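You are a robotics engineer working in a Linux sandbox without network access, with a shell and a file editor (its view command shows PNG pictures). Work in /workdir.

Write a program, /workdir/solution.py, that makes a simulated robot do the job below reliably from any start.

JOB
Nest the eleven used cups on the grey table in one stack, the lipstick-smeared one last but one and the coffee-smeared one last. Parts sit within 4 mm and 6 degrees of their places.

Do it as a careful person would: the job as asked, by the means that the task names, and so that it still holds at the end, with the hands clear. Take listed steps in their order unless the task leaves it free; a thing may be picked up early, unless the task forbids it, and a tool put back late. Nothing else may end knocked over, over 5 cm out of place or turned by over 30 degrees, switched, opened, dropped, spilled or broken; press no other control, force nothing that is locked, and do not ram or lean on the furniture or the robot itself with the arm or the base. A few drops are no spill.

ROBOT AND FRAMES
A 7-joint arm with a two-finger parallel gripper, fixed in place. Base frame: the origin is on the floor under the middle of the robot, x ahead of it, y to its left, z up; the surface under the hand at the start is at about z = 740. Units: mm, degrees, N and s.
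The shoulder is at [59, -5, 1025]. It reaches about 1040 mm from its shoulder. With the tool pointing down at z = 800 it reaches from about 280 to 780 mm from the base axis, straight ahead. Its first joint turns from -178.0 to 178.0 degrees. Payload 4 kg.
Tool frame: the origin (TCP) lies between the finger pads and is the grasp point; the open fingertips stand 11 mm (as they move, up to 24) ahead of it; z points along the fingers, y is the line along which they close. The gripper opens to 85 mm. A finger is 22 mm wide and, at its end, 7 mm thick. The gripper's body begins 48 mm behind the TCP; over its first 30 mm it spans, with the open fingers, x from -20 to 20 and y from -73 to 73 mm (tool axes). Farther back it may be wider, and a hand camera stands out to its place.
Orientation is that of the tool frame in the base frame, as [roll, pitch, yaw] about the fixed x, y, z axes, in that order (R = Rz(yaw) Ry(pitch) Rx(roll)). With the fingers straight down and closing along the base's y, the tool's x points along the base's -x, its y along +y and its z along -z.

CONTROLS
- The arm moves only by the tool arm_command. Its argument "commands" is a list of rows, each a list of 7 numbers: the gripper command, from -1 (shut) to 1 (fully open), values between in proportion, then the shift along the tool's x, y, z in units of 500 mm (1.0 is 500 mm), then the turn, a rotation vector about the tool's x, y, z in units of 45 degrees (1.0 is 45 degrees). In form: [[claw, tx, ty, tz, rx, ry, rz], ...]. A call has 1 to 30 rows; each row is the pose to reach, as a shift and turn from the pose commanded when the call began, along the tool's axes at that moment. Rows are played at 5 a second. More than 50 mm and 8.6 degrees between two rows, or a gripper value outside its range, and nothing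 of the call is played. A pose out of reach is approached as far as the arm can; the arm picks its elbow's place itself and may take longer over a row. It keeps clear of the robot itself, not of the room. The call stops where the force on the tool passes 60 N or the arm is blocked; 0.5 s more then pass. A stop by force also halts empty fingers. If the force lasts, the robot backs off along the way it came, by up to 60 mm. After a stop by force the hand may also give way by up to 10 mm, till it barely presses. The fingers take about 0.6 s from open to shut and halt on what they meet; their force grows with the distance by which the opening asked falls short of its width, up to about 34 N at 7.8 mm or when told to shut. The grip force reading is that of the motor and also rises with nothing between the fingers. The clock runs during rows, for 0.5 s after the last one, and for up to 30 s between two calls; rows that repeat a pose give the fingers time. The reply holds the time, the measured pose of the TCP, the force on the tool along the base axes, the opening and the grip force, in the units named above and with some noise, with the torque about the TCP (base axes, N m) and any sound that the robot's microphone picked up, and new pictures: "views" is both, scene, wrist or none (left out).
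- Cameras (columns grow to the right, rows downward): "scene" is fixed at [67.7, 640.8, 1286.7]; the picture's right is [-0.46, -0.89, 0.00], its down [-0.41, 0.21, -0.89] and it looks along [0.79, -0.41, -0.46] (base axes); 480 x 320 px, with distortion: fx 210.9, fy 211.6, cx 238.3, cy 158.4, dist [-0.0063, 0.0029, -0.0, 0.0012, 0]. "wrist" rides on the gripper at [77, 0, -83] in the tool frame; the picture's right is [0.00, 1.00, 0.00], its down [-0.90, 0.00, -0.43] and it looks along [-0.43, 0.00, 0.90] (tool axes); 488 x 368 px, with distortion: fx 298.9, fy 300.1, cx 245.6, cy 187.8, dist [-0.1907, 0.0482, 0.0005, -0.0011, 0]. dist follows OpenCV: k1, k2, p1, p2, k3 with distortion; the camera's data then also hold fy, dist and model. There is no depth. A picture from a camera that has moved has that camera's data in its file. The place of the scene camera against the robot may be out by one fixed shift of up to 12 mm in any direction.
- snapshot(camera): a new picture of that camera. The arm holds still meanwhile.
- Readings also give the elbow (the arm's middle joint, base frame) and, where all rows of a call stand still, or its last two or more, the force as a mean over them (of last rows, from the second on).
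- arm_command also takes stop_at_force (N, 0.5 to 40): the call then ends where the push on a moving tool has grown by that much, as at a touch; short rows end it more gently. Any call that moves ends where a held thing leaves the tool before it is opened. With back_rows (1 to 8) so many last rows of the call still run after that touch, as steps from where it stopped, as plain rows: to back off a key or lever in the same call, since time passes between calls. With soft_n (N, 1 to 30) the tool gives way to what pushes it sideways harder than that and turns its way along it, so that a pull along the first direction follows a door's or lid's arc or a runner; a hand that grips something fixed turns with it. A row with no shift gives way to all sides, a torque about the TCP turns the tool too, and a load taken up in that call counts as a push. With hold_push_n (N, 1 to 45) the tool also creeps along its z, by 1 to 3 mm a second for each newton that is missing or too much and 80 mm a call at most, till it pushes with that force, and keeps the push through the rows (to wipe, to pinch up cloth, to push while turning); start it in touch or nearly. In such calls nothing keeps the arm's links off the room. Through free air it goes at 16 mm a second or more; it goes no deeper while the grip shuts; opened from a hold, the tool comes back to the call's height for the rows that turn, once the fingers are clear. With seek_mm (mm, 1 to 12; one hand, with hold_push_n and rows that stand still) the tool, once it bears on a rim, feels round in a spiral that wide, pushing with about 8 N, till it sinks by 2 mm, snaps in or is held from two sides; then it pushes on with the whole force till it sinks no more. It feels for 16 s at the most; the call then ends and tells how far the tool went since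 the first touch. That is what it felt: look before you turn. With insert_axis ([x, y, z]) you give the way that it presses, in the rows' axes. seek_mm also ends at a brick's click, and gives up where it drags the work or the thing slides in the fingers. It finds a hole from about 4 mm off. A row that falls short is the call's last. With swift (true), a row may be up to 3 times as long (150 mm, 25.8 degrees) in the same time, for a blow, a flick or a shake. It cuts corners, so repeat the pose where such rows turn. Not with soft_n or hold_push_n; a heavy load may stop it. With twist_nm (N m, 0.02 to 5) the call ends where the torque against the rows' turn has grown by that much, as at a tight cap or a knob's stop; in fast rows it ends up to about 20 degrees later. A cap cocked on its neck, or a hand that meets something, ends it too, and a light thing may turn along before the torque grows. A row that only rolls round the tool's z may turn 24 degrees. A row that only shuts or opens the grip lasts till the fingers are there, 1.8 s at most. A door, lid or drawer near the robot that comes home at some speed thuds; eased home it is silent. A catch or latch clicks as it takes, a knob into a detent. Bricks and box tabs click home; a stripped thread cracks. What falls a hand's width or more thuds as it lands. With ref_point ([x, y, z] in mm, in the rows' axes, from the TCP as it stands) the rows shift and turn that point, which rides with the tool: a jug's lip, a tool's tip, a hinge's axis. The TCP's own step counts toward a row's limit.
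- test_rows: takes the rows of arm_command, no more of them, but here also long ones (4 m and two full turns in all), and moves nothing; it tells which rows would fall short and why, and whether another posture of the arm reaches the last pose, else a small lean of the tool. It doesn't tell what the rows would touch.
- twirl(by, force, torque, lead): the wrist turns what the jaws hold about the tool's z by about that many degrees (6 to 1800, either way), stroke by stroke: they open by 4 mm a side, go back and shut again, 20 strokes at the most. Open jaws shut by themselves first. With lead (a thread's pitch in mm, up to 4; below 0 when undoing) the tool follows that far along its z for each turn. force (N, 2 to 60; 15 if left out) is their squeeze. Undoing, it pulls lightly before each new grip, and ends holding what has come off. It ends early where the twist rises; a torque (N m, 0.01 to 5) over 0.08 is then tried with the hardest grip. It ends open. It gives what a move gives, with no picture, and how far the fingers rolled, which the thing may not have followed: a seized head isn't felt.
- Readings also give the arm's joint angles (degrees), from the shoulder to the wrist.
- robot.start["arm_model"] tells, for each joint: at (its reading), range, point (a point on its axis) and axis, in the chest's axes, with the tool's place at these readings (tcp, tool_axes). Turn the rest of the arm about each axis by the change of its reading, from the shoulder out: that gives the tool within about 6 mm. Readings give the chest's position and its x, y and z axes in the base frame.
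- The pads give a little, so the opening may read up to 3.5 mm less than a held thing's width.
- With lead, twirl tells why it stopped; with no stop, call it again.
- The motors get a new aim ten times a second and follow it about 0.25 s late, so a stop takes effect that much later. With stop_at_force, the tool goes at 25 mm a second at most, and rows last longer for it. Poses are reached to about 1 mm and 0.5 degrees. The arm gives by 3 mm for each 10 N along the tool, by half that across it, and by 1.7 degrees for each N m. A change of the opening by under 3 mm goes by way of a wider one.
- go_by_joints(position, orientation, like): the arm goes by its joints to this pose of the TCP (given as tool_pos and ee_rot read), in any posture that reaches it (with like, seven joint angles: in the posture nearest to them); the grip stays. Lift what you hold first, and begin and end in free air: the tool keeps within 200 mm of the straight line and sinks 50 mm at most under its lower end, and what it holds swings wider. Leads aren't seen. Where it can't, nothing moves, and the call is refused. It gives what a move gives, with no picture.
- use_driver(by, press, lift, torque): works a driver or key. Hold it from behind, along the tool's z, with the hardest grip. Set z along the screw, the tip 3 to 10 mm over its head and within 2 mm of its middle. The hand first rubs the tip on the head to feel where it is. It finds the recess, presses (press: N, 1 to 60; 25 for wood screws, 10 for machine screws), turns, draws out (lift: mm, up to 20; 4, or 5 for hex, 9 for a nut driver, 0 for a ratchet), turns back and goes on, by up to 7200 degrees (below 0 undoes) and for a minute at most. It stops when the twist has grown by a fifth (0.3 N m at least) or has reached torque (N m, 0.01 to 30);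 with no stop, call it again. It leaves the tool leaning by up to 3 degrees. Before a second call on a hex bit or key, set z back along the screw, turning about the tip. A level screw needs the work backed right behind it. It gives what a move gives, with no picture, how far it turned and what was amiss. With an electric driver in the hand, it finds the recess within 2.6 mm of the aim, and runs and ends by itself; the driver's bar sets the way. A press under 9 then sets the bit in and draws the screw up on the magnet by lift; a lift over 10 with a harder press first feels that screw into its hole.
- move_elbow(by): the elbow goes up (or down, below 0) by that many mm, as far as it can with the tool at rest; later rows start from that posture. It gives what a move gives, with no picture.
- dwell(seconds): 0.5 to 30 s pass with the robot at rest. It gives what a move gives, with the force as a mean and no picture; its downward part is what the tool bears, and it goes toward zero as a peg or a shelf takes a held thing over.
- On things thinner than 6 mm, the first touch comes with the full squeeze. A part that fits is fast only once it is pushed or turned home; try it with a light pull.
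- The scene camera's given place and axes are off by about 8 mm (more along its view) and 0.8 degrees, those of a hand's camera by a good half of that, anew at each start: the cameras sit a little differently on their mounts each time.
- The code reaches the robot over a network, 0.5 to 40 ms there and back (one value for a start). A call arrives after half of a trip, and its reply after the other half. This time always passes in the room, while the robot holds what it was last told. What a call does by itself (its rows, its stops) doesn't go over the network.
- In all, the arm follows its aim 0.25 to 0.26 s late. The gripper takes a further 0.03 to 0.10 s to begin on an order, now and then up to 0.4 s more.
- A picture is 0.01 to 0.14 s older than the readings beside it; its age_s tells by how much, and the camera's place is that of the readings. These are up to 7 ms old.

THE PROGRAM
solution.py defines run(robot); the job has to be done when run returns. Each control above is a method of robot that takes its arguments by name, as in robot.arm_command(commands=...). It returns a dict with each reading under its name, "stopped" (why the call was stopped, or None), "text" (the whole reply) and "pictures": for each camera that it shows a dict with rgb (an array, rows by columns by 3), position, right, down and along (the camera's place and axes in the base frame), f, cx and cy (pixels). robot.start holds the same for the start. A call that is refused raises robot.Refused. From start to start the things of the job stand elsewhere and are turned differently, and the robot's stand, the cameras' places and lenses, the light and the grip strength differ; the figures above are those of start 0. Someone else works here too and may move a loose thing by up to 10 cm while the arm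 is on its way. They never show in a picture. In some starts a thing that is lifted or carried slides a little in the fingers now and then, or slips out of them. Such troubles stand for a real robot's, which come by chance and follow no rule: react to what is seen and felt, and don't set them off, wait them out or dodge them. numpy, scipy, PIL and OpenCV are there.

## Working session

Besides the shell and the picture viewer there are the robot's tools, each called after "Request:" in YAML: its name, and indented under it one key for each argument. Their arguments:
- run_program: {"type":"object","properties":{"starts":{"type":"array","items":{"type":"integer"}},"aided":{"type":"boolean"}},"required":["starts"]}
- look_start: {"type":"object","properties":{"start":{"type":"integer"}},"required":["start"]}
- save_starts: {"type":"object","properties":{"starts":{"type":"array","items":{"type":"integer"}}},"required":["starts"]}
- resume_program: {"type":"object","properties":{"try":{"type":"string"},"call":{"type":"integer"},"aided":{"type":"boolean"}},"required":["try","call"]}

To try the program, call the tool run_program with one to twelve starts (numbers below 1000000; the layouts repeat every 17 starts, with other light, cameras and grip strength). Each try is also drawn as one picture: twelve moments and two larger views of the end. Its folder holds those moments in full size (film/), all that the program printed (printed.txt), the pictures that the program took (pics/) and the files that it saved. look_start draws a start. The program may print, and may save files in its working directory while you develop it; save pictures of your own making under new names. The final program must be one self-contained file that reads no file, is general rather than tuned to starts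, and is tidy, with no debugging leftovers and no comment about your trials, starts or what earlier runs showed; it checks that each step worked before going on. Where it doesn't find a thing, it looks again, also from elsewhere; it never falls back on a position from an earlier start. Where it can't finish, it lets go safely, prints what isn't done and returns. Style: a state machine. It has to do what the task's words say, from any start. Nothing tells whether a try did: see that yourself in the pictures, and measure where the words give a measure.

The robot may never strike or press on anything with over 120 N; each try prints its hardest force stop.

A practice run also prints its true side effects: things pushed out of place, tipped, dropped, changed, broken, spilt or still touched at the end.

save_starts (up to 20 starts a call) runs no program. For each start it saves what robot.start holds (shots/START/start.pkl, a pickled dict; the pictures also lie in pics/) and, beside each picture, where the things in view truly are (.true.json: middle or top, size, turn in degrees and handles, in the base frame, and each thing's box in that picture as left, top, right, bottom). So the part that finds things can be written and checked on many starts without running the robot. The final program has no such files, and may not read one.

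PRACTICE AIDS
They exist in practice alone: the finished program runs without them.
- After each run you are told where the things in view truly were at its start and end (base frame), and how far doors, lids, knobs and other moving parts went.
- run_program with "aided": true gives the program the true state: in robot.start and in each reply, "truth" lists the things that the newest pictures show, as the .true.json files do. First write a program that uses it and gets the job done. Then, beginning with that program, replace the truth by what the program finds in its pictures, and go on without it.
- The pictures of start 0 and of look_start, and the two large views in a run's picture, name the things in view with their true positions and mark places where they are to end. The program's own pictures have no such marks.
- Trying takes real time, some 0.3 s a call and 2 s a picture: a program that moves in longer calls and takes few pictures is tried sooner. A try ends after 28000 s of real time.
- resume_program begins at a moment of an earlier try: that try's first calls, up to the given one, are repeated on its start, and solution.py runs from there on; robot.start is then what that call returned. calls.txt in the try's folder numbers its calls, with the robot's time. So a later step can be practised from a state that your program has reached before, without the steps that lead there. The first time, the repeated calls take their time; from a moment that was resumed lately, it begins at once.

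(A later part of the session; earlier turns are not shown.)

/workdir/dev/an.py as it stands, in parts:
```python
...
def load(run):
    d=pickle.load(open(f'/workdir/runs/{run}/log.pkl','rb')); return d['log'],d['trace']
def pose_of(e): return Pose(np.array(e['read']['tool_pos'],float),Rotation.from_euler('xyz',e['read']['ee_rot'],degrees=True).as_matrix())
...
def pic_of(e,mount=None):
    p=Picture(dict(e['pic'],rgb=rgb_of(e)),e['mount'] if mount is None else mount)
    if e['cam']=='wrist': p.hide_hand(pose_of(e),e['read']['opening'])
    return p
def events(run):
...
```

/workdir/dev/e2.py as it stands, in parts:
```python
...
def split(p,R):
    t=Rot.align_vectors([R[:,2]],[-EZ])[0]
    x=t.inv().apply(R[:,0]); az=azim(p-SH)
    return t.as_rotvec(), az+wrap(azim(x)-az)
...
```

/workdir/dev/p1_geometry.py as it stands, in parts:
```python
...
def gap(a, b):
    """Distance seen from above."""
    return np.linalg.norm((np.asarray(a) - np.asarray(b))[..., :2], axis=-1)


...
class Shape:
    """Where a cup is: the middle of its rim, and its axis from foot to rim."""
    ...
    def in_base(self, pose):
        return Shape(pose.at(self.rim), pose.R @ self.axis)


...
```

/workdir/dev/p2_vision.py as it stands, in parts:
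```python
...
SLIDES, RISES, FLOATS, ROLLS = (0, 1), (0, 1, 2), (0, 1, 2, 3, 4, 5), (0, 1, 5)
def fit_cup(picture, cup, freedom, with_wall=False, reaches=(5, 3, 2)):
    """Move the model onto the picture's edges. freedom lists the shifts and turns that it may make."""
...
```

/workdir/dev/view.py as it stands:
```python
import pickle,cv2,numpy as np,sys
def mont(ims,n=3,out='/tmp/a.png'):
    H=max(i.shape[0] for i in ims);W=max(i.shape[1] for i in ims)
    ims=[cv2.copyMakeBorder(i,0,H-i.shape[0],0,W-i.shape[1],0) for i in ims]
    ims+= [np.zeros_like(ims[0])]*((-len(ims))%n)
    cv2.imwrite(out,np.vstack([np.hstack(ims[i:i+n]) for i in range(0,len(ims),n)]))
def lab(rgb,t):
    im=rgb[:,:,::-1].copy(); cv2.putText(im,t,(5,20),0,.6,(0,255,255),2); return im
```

View /tmp/a.png

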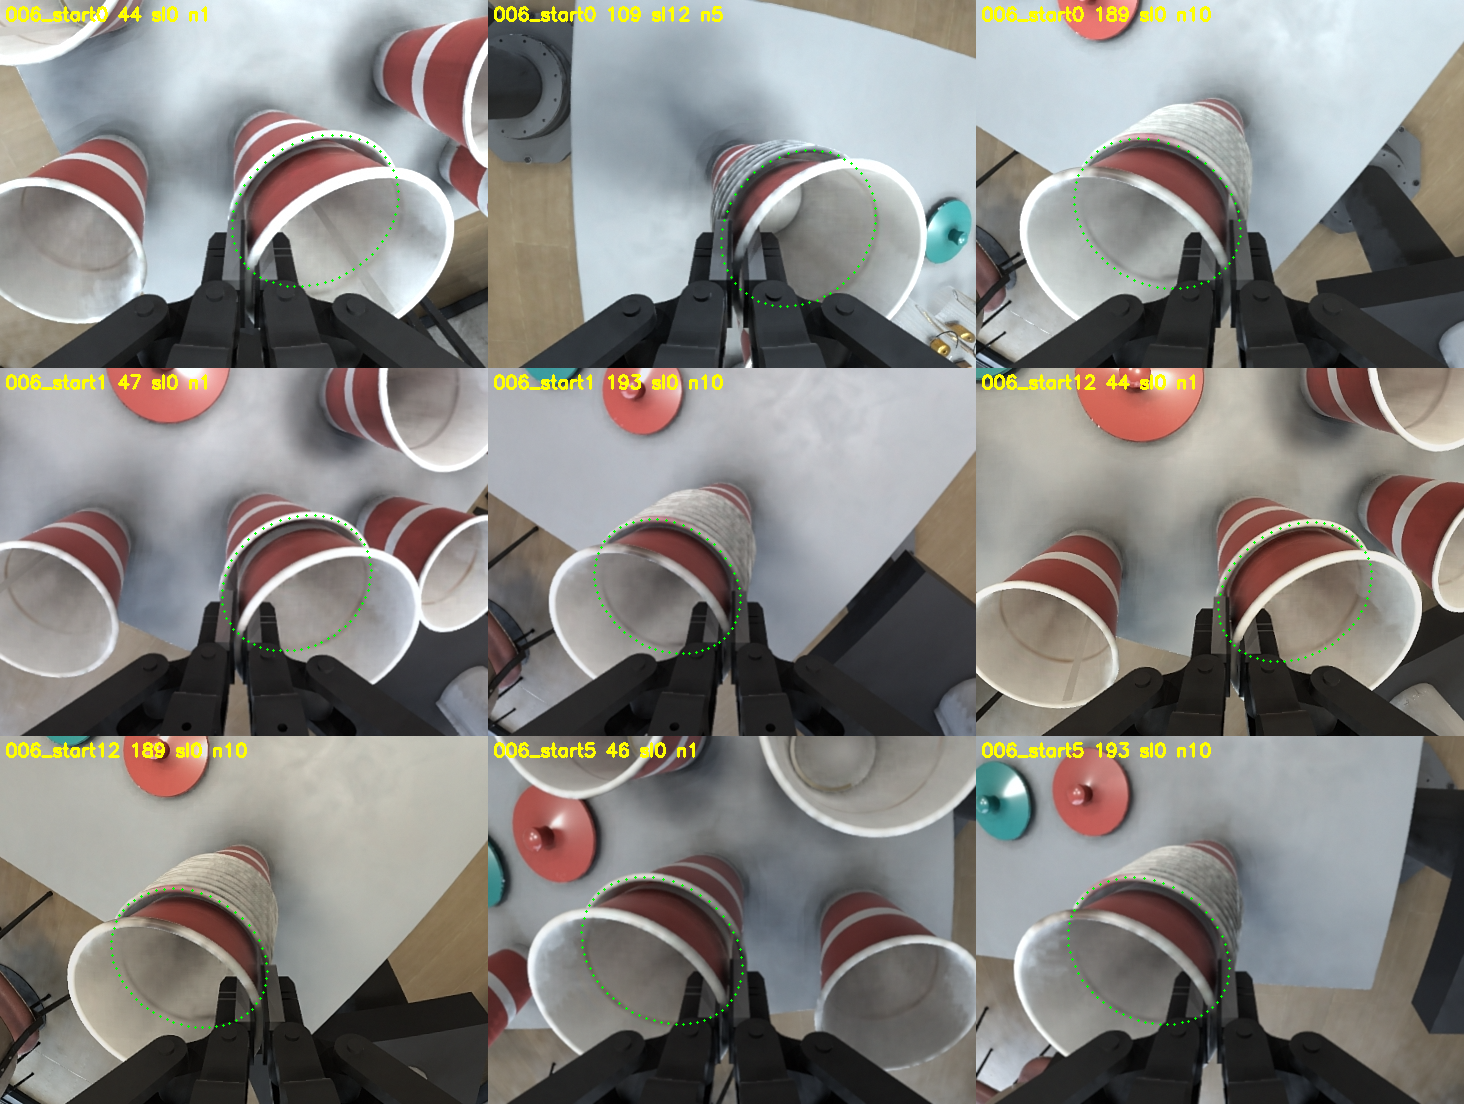

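View /workdir/start0/pics/000_scene.png

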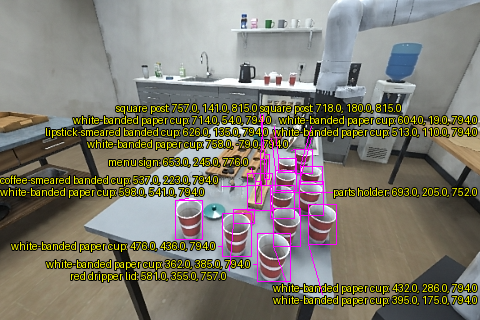

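```bash
cd /workdir/dev && cat > t12.py <<'E'
from an import *
import glob
for run in sorted(glob.glob('/workdir/runs/00[67]*')):
    run=run.split('/')[-1]
    log,tr=load(run)
    o=[(e['read']['opening'],e['n'],e['state']) for e in log if e['state'] in('lift','carry') and e['call']!='snapshot']
    o.sort()
    print(run,o[:3],o[-1])
    events(run)
# wall visibility at the seated pose vs hover
for run in sorted(glob.glob('/workdir/runs/00[67]*')):
    run=run.split('/')[-1]
    log,tr=load(run); row=[]
    for i,(n,st,piles,held,g) in enumerate(tr):
        if st!='insert': continue
        es=[[e for e in log if e['n']>n and 'pic' in e][0],[e for e in log if e['n']<=n and 'pic' in e][-1]]
        r=[]
        for e in es:
            p=pic_of(e); cup=Shape(*held).in_base(pose_of(e))
            f=fit_cup(p,cup,FLOATS,True,())
            r.append(f'{f.wall_hits}/{f.wall_seen}')
        row.append('~'.join(r))
    print(run,' '.join(row))
E
python3 t12.py
```

```text
006_start0 [(4.1, 38, 'lift'), (4.1, 40, 'carry'), (4.2, 151, 'lift')] (4.8, 105, 'carry')
006_start0 mount [-0.7  1.8  5.3 -0.2 -0.2  0.3] [] []
006_start1 [(3.1, 123, 'carry'), (4.2, 57, 'lift'), (4.2, 59, 'carry')] (5.2, 91, 'carry')
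006_start1 mount [  2.2  -1.5 -16.3  -0.3   0.1  -0.4] ['#4 call90 before carry: drim=[ 1. -1. 18.] ang=6 slant=0', '#6 call122 before carry: drim=[ 1. -3. -7.] ang=1 slant=0', '#6 call124 before insert: drim=[ 0. -0. -4.] ang=0 slant=0'] []
006_start12 [(4.1, 87, 'lift'), (4.1, 89, 'carry'), (4.1, 135, 'lift')] (4.8, 185, 'carry')
006_start12 mount [-3.8 -2.5 -4.6 -0.  -0.3 -0. ] ['#2 call55 before carry: drim=[ 1. -1. 28.] ang=11 slant=0', '#7 call138 before insert: drim=[-0. -0. -5.] ang=0 slant=0'] []
006_start5 [(4.1, 40, 'lift'), (4.1, 42, 'carry'), (4.2, 170, 'lift')] (5.1, 138, 'carry')
006_start5 mount [ 3.2  0.6  1.1 -0.   0.1 -0.3] ['#2 call57 before carry: drim=[ 2. -0. -3.] ang=1 slant=0', '#5 call105 before carry: drim=[ 1.  0. -5.] ang=2 slant=0', '#7 call139 before insert: drim=[-0.  0. -6.] ang=1 slant=0', '#8 call155 before insert: drim=[ 0.  0. -7.] ang=0 slant=0'] []
007_start10 [(4.4, 38, 'lift'), (4.4, 40, 'carry'), (4.5, 54, 'lift')] (5.6, 88, 'carry')
007_start10 mount [ 3.   0.2 -1.7 -0.1  0.  -0. ] ['#1 call39 before carry: drim=[ 3.  2. -1.] ang=1 slant=0', '#4 call87 before carry: drim=[ 6. -2.  2.] ang=3 slant=24', '#4 call89 give_up'] []
007_start2 [(4.3, 68, 'lift'), (4.3, 70, 'carry'), (4.3, 84, 'lift')] (5.0, 134, 'carry')
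007_start2 mount [ 2.2  0.1 -0.8 -0.  -0.4 -0. ] [] []
007_start3 [(4.2, 134, 'lift'), (4.2, 136, 'carry'), (4.3, 54, 'lift')] (4.8, 168, 'carry')
007_start3 mount [ 0.5 -4.2 -0.3 -0.4  0.2 -0.1] ['#3 call71 before carry: drim=[ 4.  2. -1.] ang=2 slant=0', '#4 call87 before carry: drim=[ 3.  3. -2.] ang=1 slant=0', '#7 call135 before carry: drim=[ 4. -0. -1.] ang=1 slant=0'] []
007_start4 [(4.0, 179, 'lift'), (4.0, 181, 'carry'), (4.2, 163, 'lift')] (4.5, 149, 'carry')
007_start4 mount [ 1.8 -4.7 -6.8  0.6 -0.2  0.1] ['#5 call120 search'] []
007_start6 [(4.2, 186, 'lift'), (4.2, 188, 'carry'), (4.3, 143, 'lift')] (4.7, 129, 'carry')
007_start6 mount [-1.7  0.7  6.6 -0.   0.1 -0.5] ['#8 call173 search'] []
007_start7 [(4.2, 127, 'lift'), (4.2, 129, 'carry'), (4.3, 95, 'lift')] (4.8, 40, 'carry')
007_start7 mount [-1.3 -1.9  1.6 -0.4  0.1  0.3] ['#3 call84 search', '#4 call96 before carry: drim=[ 3. -1. -1.] ang=1 slant=0', '#8 call160 before carry: drim=[ 3.  2. -1.] ang=1 slant=0'] []
007_start8 [(4.4, 36, 'lift'), (4.4, 38, 'carry'), (4.4, 52, 'lift')] (6.0, 103, 'carry')
007_start8 mount [ 1.4  2.1  3.  -0.6 -0.1  0.1] ['#5 call102 before carry: drim=[ 4. -1.  1.] ang=2 slant=24', '#5 call104 give_up'] []
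007_start9 [(4.0, 148, 'lift'), (4.0, 150, 'carry'), (4.2, 100, 'lift')] (4.8, 70, 'carry')
007_start9 mount [-0.8  0.5 -2.8 -0.5 -0.1  0.2] ['#1 call37 before carry: drim=[ 3.  1. -0.] ang=1 slant=0', '#8 call149 before carry: drim=[ 4. -2. -1.] ang=1 slant=0'] []
006_start0 10/38~32/38 15/38~32/38 8/38~31/38 9/38~31/38 0/23~19/23 9/38~32/38 2/37~31/37 8/38~32/38 9/38~32/38 11/36~30/36
006_start1 9/37~30/37 3/37~31/37 3/37~31/37 0/40~34/40 1/37~29/37 10/38~34/38 1/37~31/37 9/38~33/38 5/37~30/37 6/36~30/37
006_start12 14/37~33/37 3/41~35/41 0/38~28/38 6/37~32/37 5/36~31/36 7/38~32/38 9/36~32/36 7/38~33/38 8/38~31/38 6/38~31/38
006_start5 1/37~28/37 6/37~31/37 3/37~30/37 9/37~29/37 10/38~30/38 10/38~32/38 7/38~28/38 10/38~32/38 2/37~31/37 2/38~27/37
007_start10 11/38~32/38 4/38~31/38 5/37~30/37
007_start2 0/40~26/40 1/37~31/37 4/38~29/38 6/38~31/38 2/38~26/38 9/38~32/38 2/38~32/38 9/38~32/38 6/35~26/35 2/38~28/38
007_start3 6/38~32/38 3/39~33/38 4/38~32/38 5/38~32/38 2/38~27/38 3/38~32/38 4/38~32/38 8/41~35/41 2/39~30/39 4/39~29/39
007_start4 14/41~35/41 5/38~32/38 2/38~27/38 4/38~32/38 5/41~26/41 4/41~35/41 7/41~35/41 4/38~32/38 2/39~29/39 1/38~28/38
007_start6 12/37~32/38 2/38~26/38 4/34~29/34 6/35~30/35 2/39~28/39 5/35~31/35 2/38~27/38 8/35~31/35 5/35~31/35 5/38~28/38
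007_start7 9/38~32/38 3/38~33/37 10/38~32/38 3/38~28/38 6/38~35/40 7/38~32/38 10/38~33/38 8/38~33/38 3/40~29/38 8/39~32/39
007_start8 6/35~29/35 6/34~30/34 3/36~27/36 8/36~31/36
007_start9 5/37~31/37 6/37~32/37 3/37~31/37 5/38~33/38 8/38~30/38 8/36~31/36 4/37~29/37 5/37~31/37 7/38~32/38 4/39~30/38
```

```bash
cd /workdir && ls shots/0 shots/0/pics; python3 -c "
import json,glob
d=json.load(open(glob.glob('shots/0/pics/*scene*.true.json')[0])); 
d=d if isinstance(d,list) else d[list(d)[0]]
for t in d: print(t)
" | cut -c1-220; cat runs/007_start4/printed.txt; sed -n 1,3p runs/007_start4/calls.txt
```

```text
shots/0:
pics
start.pkl

shots/0/pics:
000_scene.json
000_scene.png
000_scene.true.json
000_wrist.json
000_wrist.png
000_wrist.true.json
The cup is not between the fingers.
The cups are nested in one stack.
1 1.6 s arm_command
2 6.9 s go_by_joints
3 8.8 s arm_commandTraceback (most recent call last):
  File "<string>", line 5, in <module>
    for t in d: print(t)
             ^
TypeError: 'float' object is not iterable
```

```bash
cd /workdir && python3 -c "
import json,glob
d=json.load(open('shots/0/pics/000_scene.true.json')); 
print(d.keys())
for k,v in d.items():
    if isinstance(v,list):
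        for t in v: print(t)
    else: print(k,v)
" | cut -c1-220; cd dev; python3 - <<'E'
from an import *
for run,ns in (('006_start12',(52,53,54,55,56,57,58,59,60)),('006_start1',(87,88,89,90,91,92,93,120,121,122,123,124,125,126))):
    log,tr=load(run)
    for e in log:
        if e['n'] in ns: r=e['read']; print(run,e['n'],e['call'],e['state'],r['clock'],r['tool_pos'],r['opening'],r['grip_force'],r['force'],r['stopped'])
E
```

```text
dict_keys(['time_s', 'things'])
time_s 0.0
{'name': 'white-banded paper cup', 'centre': [432.0, 286.0, 794.0], 'size': [83.0, 83.0, 108.0], 'yaw': 51.0, 'tilt': 0, 'foot_top_z': [740.0, 848.0], 'box': [273, 208, 300, 246]}
{'name': 'white-banded paper cup', 'centre': [395.0, 175.0, 794.0], 'size': [83.0, 83.0, 108.0], 'yaw': -136.0, 'tilt': 0, 'foot_top_z': [740.0, 848.0], 'box': [308, 204, 336, 244]}
{'name': 'white-banded paper cup', 'centre': [758.0, -79.0, 794.0], 'size': [83.0, 83.0, 108.0], 'yaw': 96.0, 'tilt': 0, 'foot_top_z': [740.0, 848.0], 'box': [295, 149, 312, 173]}
{'name': 'white-banded paper cup', 'centre': [513.0, 110.0, 794.0], 'size': [83.0, 83.0, 108.0], 'yaw': 180.0, 'tilt': 0, 'foot_top_z': [740.0, 848.0], 'box': [299, 181, 323, 215]}
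{'name': 'white-banded paper cup', 'centre': [476.0, 436.0, 794.0], 'size': [83.0, 83.0, 108.0], 'yaw': -139.0, 'tilt': 0, 'foot_top_z': [740.0, 848.0], 'box': [222, 213, 251, 256]}
{'name': 'white-banded paper cup', 'centre': [604.0, 19.0, 794.0], 'size': [83.0, 83.0, 108.0], 'yaw': -87.0, 'tilt': 0, 'foot_top_z': [740.0, 848.0], 'box': [300, 166, 322, 184]}
{'name': 'white-banded paper cup', 'centre': [714.0, 54.0, 794.0], 'size': [83.0, 83.0, 108.0], 'yaw': -41.0, 'tilt': 0, 'foot_top_z': [740.0, 848.0], 'box': [278, 158, 296, 172]}
{'name': 'white-banded paper cup', 'centre': [362.0, 385.0, 794.0], 'size': [83.0, 83.0, 108.0], 'yaw': 36.0, 'tilt': 0, 'foot_top_z': [740.0, 848.0], 'box': [257, 233, 290, 281]}
{'name': 'white-banded paper cup', 'centre': [598.0, 541.0, 794.0], 'size': [83.0, 83.0, 108.0], 'yaw': 148.0, 'tilt': 0, 'foot_top_z': [740.0, 848.0], 'box': [175, 200, 202, 239]}
{'name': 'lipstick-smeared banded cup', 'centre': [626.0, 135.0, 794.0], 'size': [83.0, 83.0, 108.0], 'yaw': -15.0, 'tilt': 0, 'foot_top_z': [740.0, 848.0], 'box': [275, 170, 296, 190]}
{'name': 'coffee-smeared banded cup', 'centre': [537.0, 223.0, 794.0], 'size': [83.0, 83.0, 108.0], 'yaw': -15.0, 'tilt': 0, 'foot_top_z': [740.0, 848.0], 'box': [270, 185, 294, 218]}
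{'name': 'menu sign', 'centre': [653.0, 245.0, 776.0], 'size': [90.0, 5.0, 60.0], 'yaw': 135.0, 'tilt': 0, 'foot_top_z': [746.0, 806.0], 'box': [255, 181, 261, 203]}
{'name': 'square post', 'centre': [718.0, 180.0, 815.0], 'size': [18.0, 18.0, 138.0], 'yaw': 135.0, 'tilt': 0, 'foot_top_z': [746.0, 884.0], 'box': [260, 159, 266, 185]}
{'name': 'parts holder', 'centre': [693.0, 205.0, 752.0], 'size': [230.0, 60.0, 24.0], 'yaw': 135.0, 'tilt': 0, 'foot_top_z': [740.0, 764.0], 'box': [247, 173, 272, 210]}
{'name': 'square post', 'centre': [757.0, 141.0, 815.0], 'size': [18.0, 18.0, 138.0], 'yaw': 135.0, 'tilt': 0, 'foot_top_z': [746.0, 884.0], 'box': [264, 154, 269, 179]}
{'name': 'red dripper lid', 'centre': [581.0, 355.0, 757.0], 'size': [84.0, 84.0, 35.0], 'yaw': 135.0, 'tilt': 0, 'foot_top_z': [740.0, 775.0], 'box': [233, 209, 254, 223]}
006_start12 52 snapshot pinch 85.2 [363.6, 48.4, 840.0] 24.2 0.1 [0.3, 0.4, -0.1] None
006_start12 53 arm_command pinch 86.2 [363.7, 48.4, 840.0] 4.4 31.9 [1.2, -0.1, 0.0] None
006_start12 54 arm_command lift 89.1 [363.2, 48.6, 971.2] 4.7 32.2 [-0.2, -0.7, 0.2] None
006_start12 55 snapshot lift 89.1 [363.2, 48.6, 971.2] 4.7 32.2 [-0.2, -0.7, 0.2] None
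006_start12 56 arm_command carry 93.2 [372.0, 138.3, 990.7] 4.7 32.5 [-0.3, -0.1, -0.4] None
006_start12 57 snapshot carry 93.2 [372.0, 138.3, 990.7] 4.7 32.5 [-0.3, -0.1, -0.4] None
006_start12 58 arm_command insert 94.6 [372.0, 138.5, 989.6] 4.7 32.4 [0.1, 0.1, -0.5] None
006_start12 59 arm_command insert 99.6 [373.7, 137.5, 883.3] 4.3 32.0 [-0.2, 0.4, -0.9] None
006_start12 60 snapshot insert 99.6 [373.7, 137.5, 883.3] 4.3 32.0 [-0.2, 0.4, -0.9] None
006_start1 87 snapshot pinch 146.9 [246.6, 342.4, 841.7] 24.2 0.0 [0.0, 0.0, 0.7] None
006_start1 88 arm_command pinch 148.1 [246.6, 342.5, 841.7] 4.6 38.8 [-0.4, 1.2, -0.4] None
006_start1 89 arm_command lift 151.2 [247.2, 341.2, 985.5] 5.2 39.3 [-0.1, 0.2, -0.7] None
006_start1 90 snapshot lift 151.2 [247.2, 341.2, 985.5] 5.2 39.3 [-0.1, 0.2, -0.7] None
006_start1 91 arm_command carry 154.3 [67.3, 409.6, 999.5] 5.2 39.4 [0.2, 0.2, -0.1] None
006_start1 92 snapshot carry 154.3 [67.3, 409.6, 999.5] 5.2 39.4 [0.2, 0.2, -0.1] None
006_start1 93 arm_command insert 155.7 [67.7, 409.3, 999.1] 5.2 38.9 [0.1, -0.2, -0.4] None
006_start1 120 arm_command pinch 204.7 [369.3, 342.1, 841.8] 4.4 38.9 [-0.4, -0.2, 0.8] None
006_start1 121 arm_command lift 207.8 [370.0, 342.5, 1000.4] 4.4 38.5 [-0.2, -0.6, -0.8] None
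006_start1 122 snapshot lift 207.8 [370.0, 342.5, 1000.4] 4.4 38.5 [-0.2, -0.6, -0.8] None
006_start1 123 arm_command carry 211.8 [60.6, 435.3, 992.6] 3.1 37.7 [0.0, -0.7, -0.8] None
006_start1 124 snapshot carry 211.8 [60.6, 435.3, 992.6] 3.1 37.7 [0.0, -0.7, -0.8] None
006_start1 125 arm_command insert 213.2 [63.7, 434.0, 991.1] 3.1 37.9 [-1.1, -0.3, -0.1] None
006_start1 126 arm_command insert 217.2 [61.3, 433.5, 912.9] 3.1 38.6 [-0.7, -0.1, 0.8] None
```

```bash
cd /workdir/dev && cat > t13.py <<'E'
from an import *
import json
for s in range(17):
    th=[]
    for c in('scene','wrist'):
        th+=json.load(open(f'/workdir/shots/{s}/pics/000_{c}.true.json'))['things']
    def uniq(l):
        o=[]
        for t in l:
            if all(gap(t['centre'],u['centre'])>10 for u in o): o.append(t)
        return o
    cups=uniq([t for t in th if 'cup' in t['name']]); posts=uniq([t for t in th if 'post' in t['name']])
    st=pickle.load(open(f'/workdir/shots/{s}/start.pkl','rb'))
    pts=st['arm_model']['point']; sh=np.array(st['chest position'])+[pts[0][0],pts[0][1],pts[1][2]]
    P=np.array([t['centre'] for t in cups])
    hull=cv2.convexHull(np.float32(P[:,:2]))
    plain=[t for t in cups if t['name'].startswith('white')]
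    base=max(plain,key=lambda t:cv2.pointPolygonTest(hull,tuple(map(float,t['centre'][:2])),True)-2*max(0,abs(gap(t['centre'],sh)-480)-140))
    b=np.array(base['centre'])
    mids=np.array([(p+q)/2 for p in P for q in P if gap(p,q)<175])
    out=[];pm=[]
    for p in P:
        path=np.linspace(p,b,30)
        out.append(int(gap(path[:,None],mids[None]).min(1).max()))
        pm.append(int(min([gap(path,t['centre']).min() for t in posts],default=999)))
    print(s,len(P),sorted(out)[-4:],min(pm), np.sort(np.sort(gap(P[:,None],P[None]),1)[:,1])[-2:].round())
E
python3 t13.py
```

```text
0 11 [37, 37, 46, 53] 94 [140. 161.]
1 11 [32, 32, 38, 55] 97 [133. 151.]
2 11 [32, 33, 33, 35] 87 [132. 145.]
3 11 [32, 36, 47, 58] 999 [148. 148.]
4 11 [32, 34, 34, 45] 95 [144. 151.]
5 11 [35, 35, 36, 37] 94 [130. 133.]
6 11 [33, 34, 35, 43] 999 [131. 136.]
7 11 [32, 32, 33, 52] 999 [116. 129.]
8 11 [31, 33, 39, 62] 999 [149. 170.]
9 11 [36, 37, 40, 55] 91 [146. 151.]
10 11 [36, 37, 38, 41] 999 [130. 130.]
11 11 [30, 31, 32, 33] 999 [126. 131.]
12 11 [32, 33, 34, 60] 95 [133. 147.]
13 11 [36, 40, 40, 40] 93 [125. 125.]
14 11 [32, 34, 35, 38] 94 [115. 141.]
15 11 [34, 35, 36, 42] 999 [122. 163.]
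16 11 [36, 36, 36, 37] 999 [116. 116.]
```

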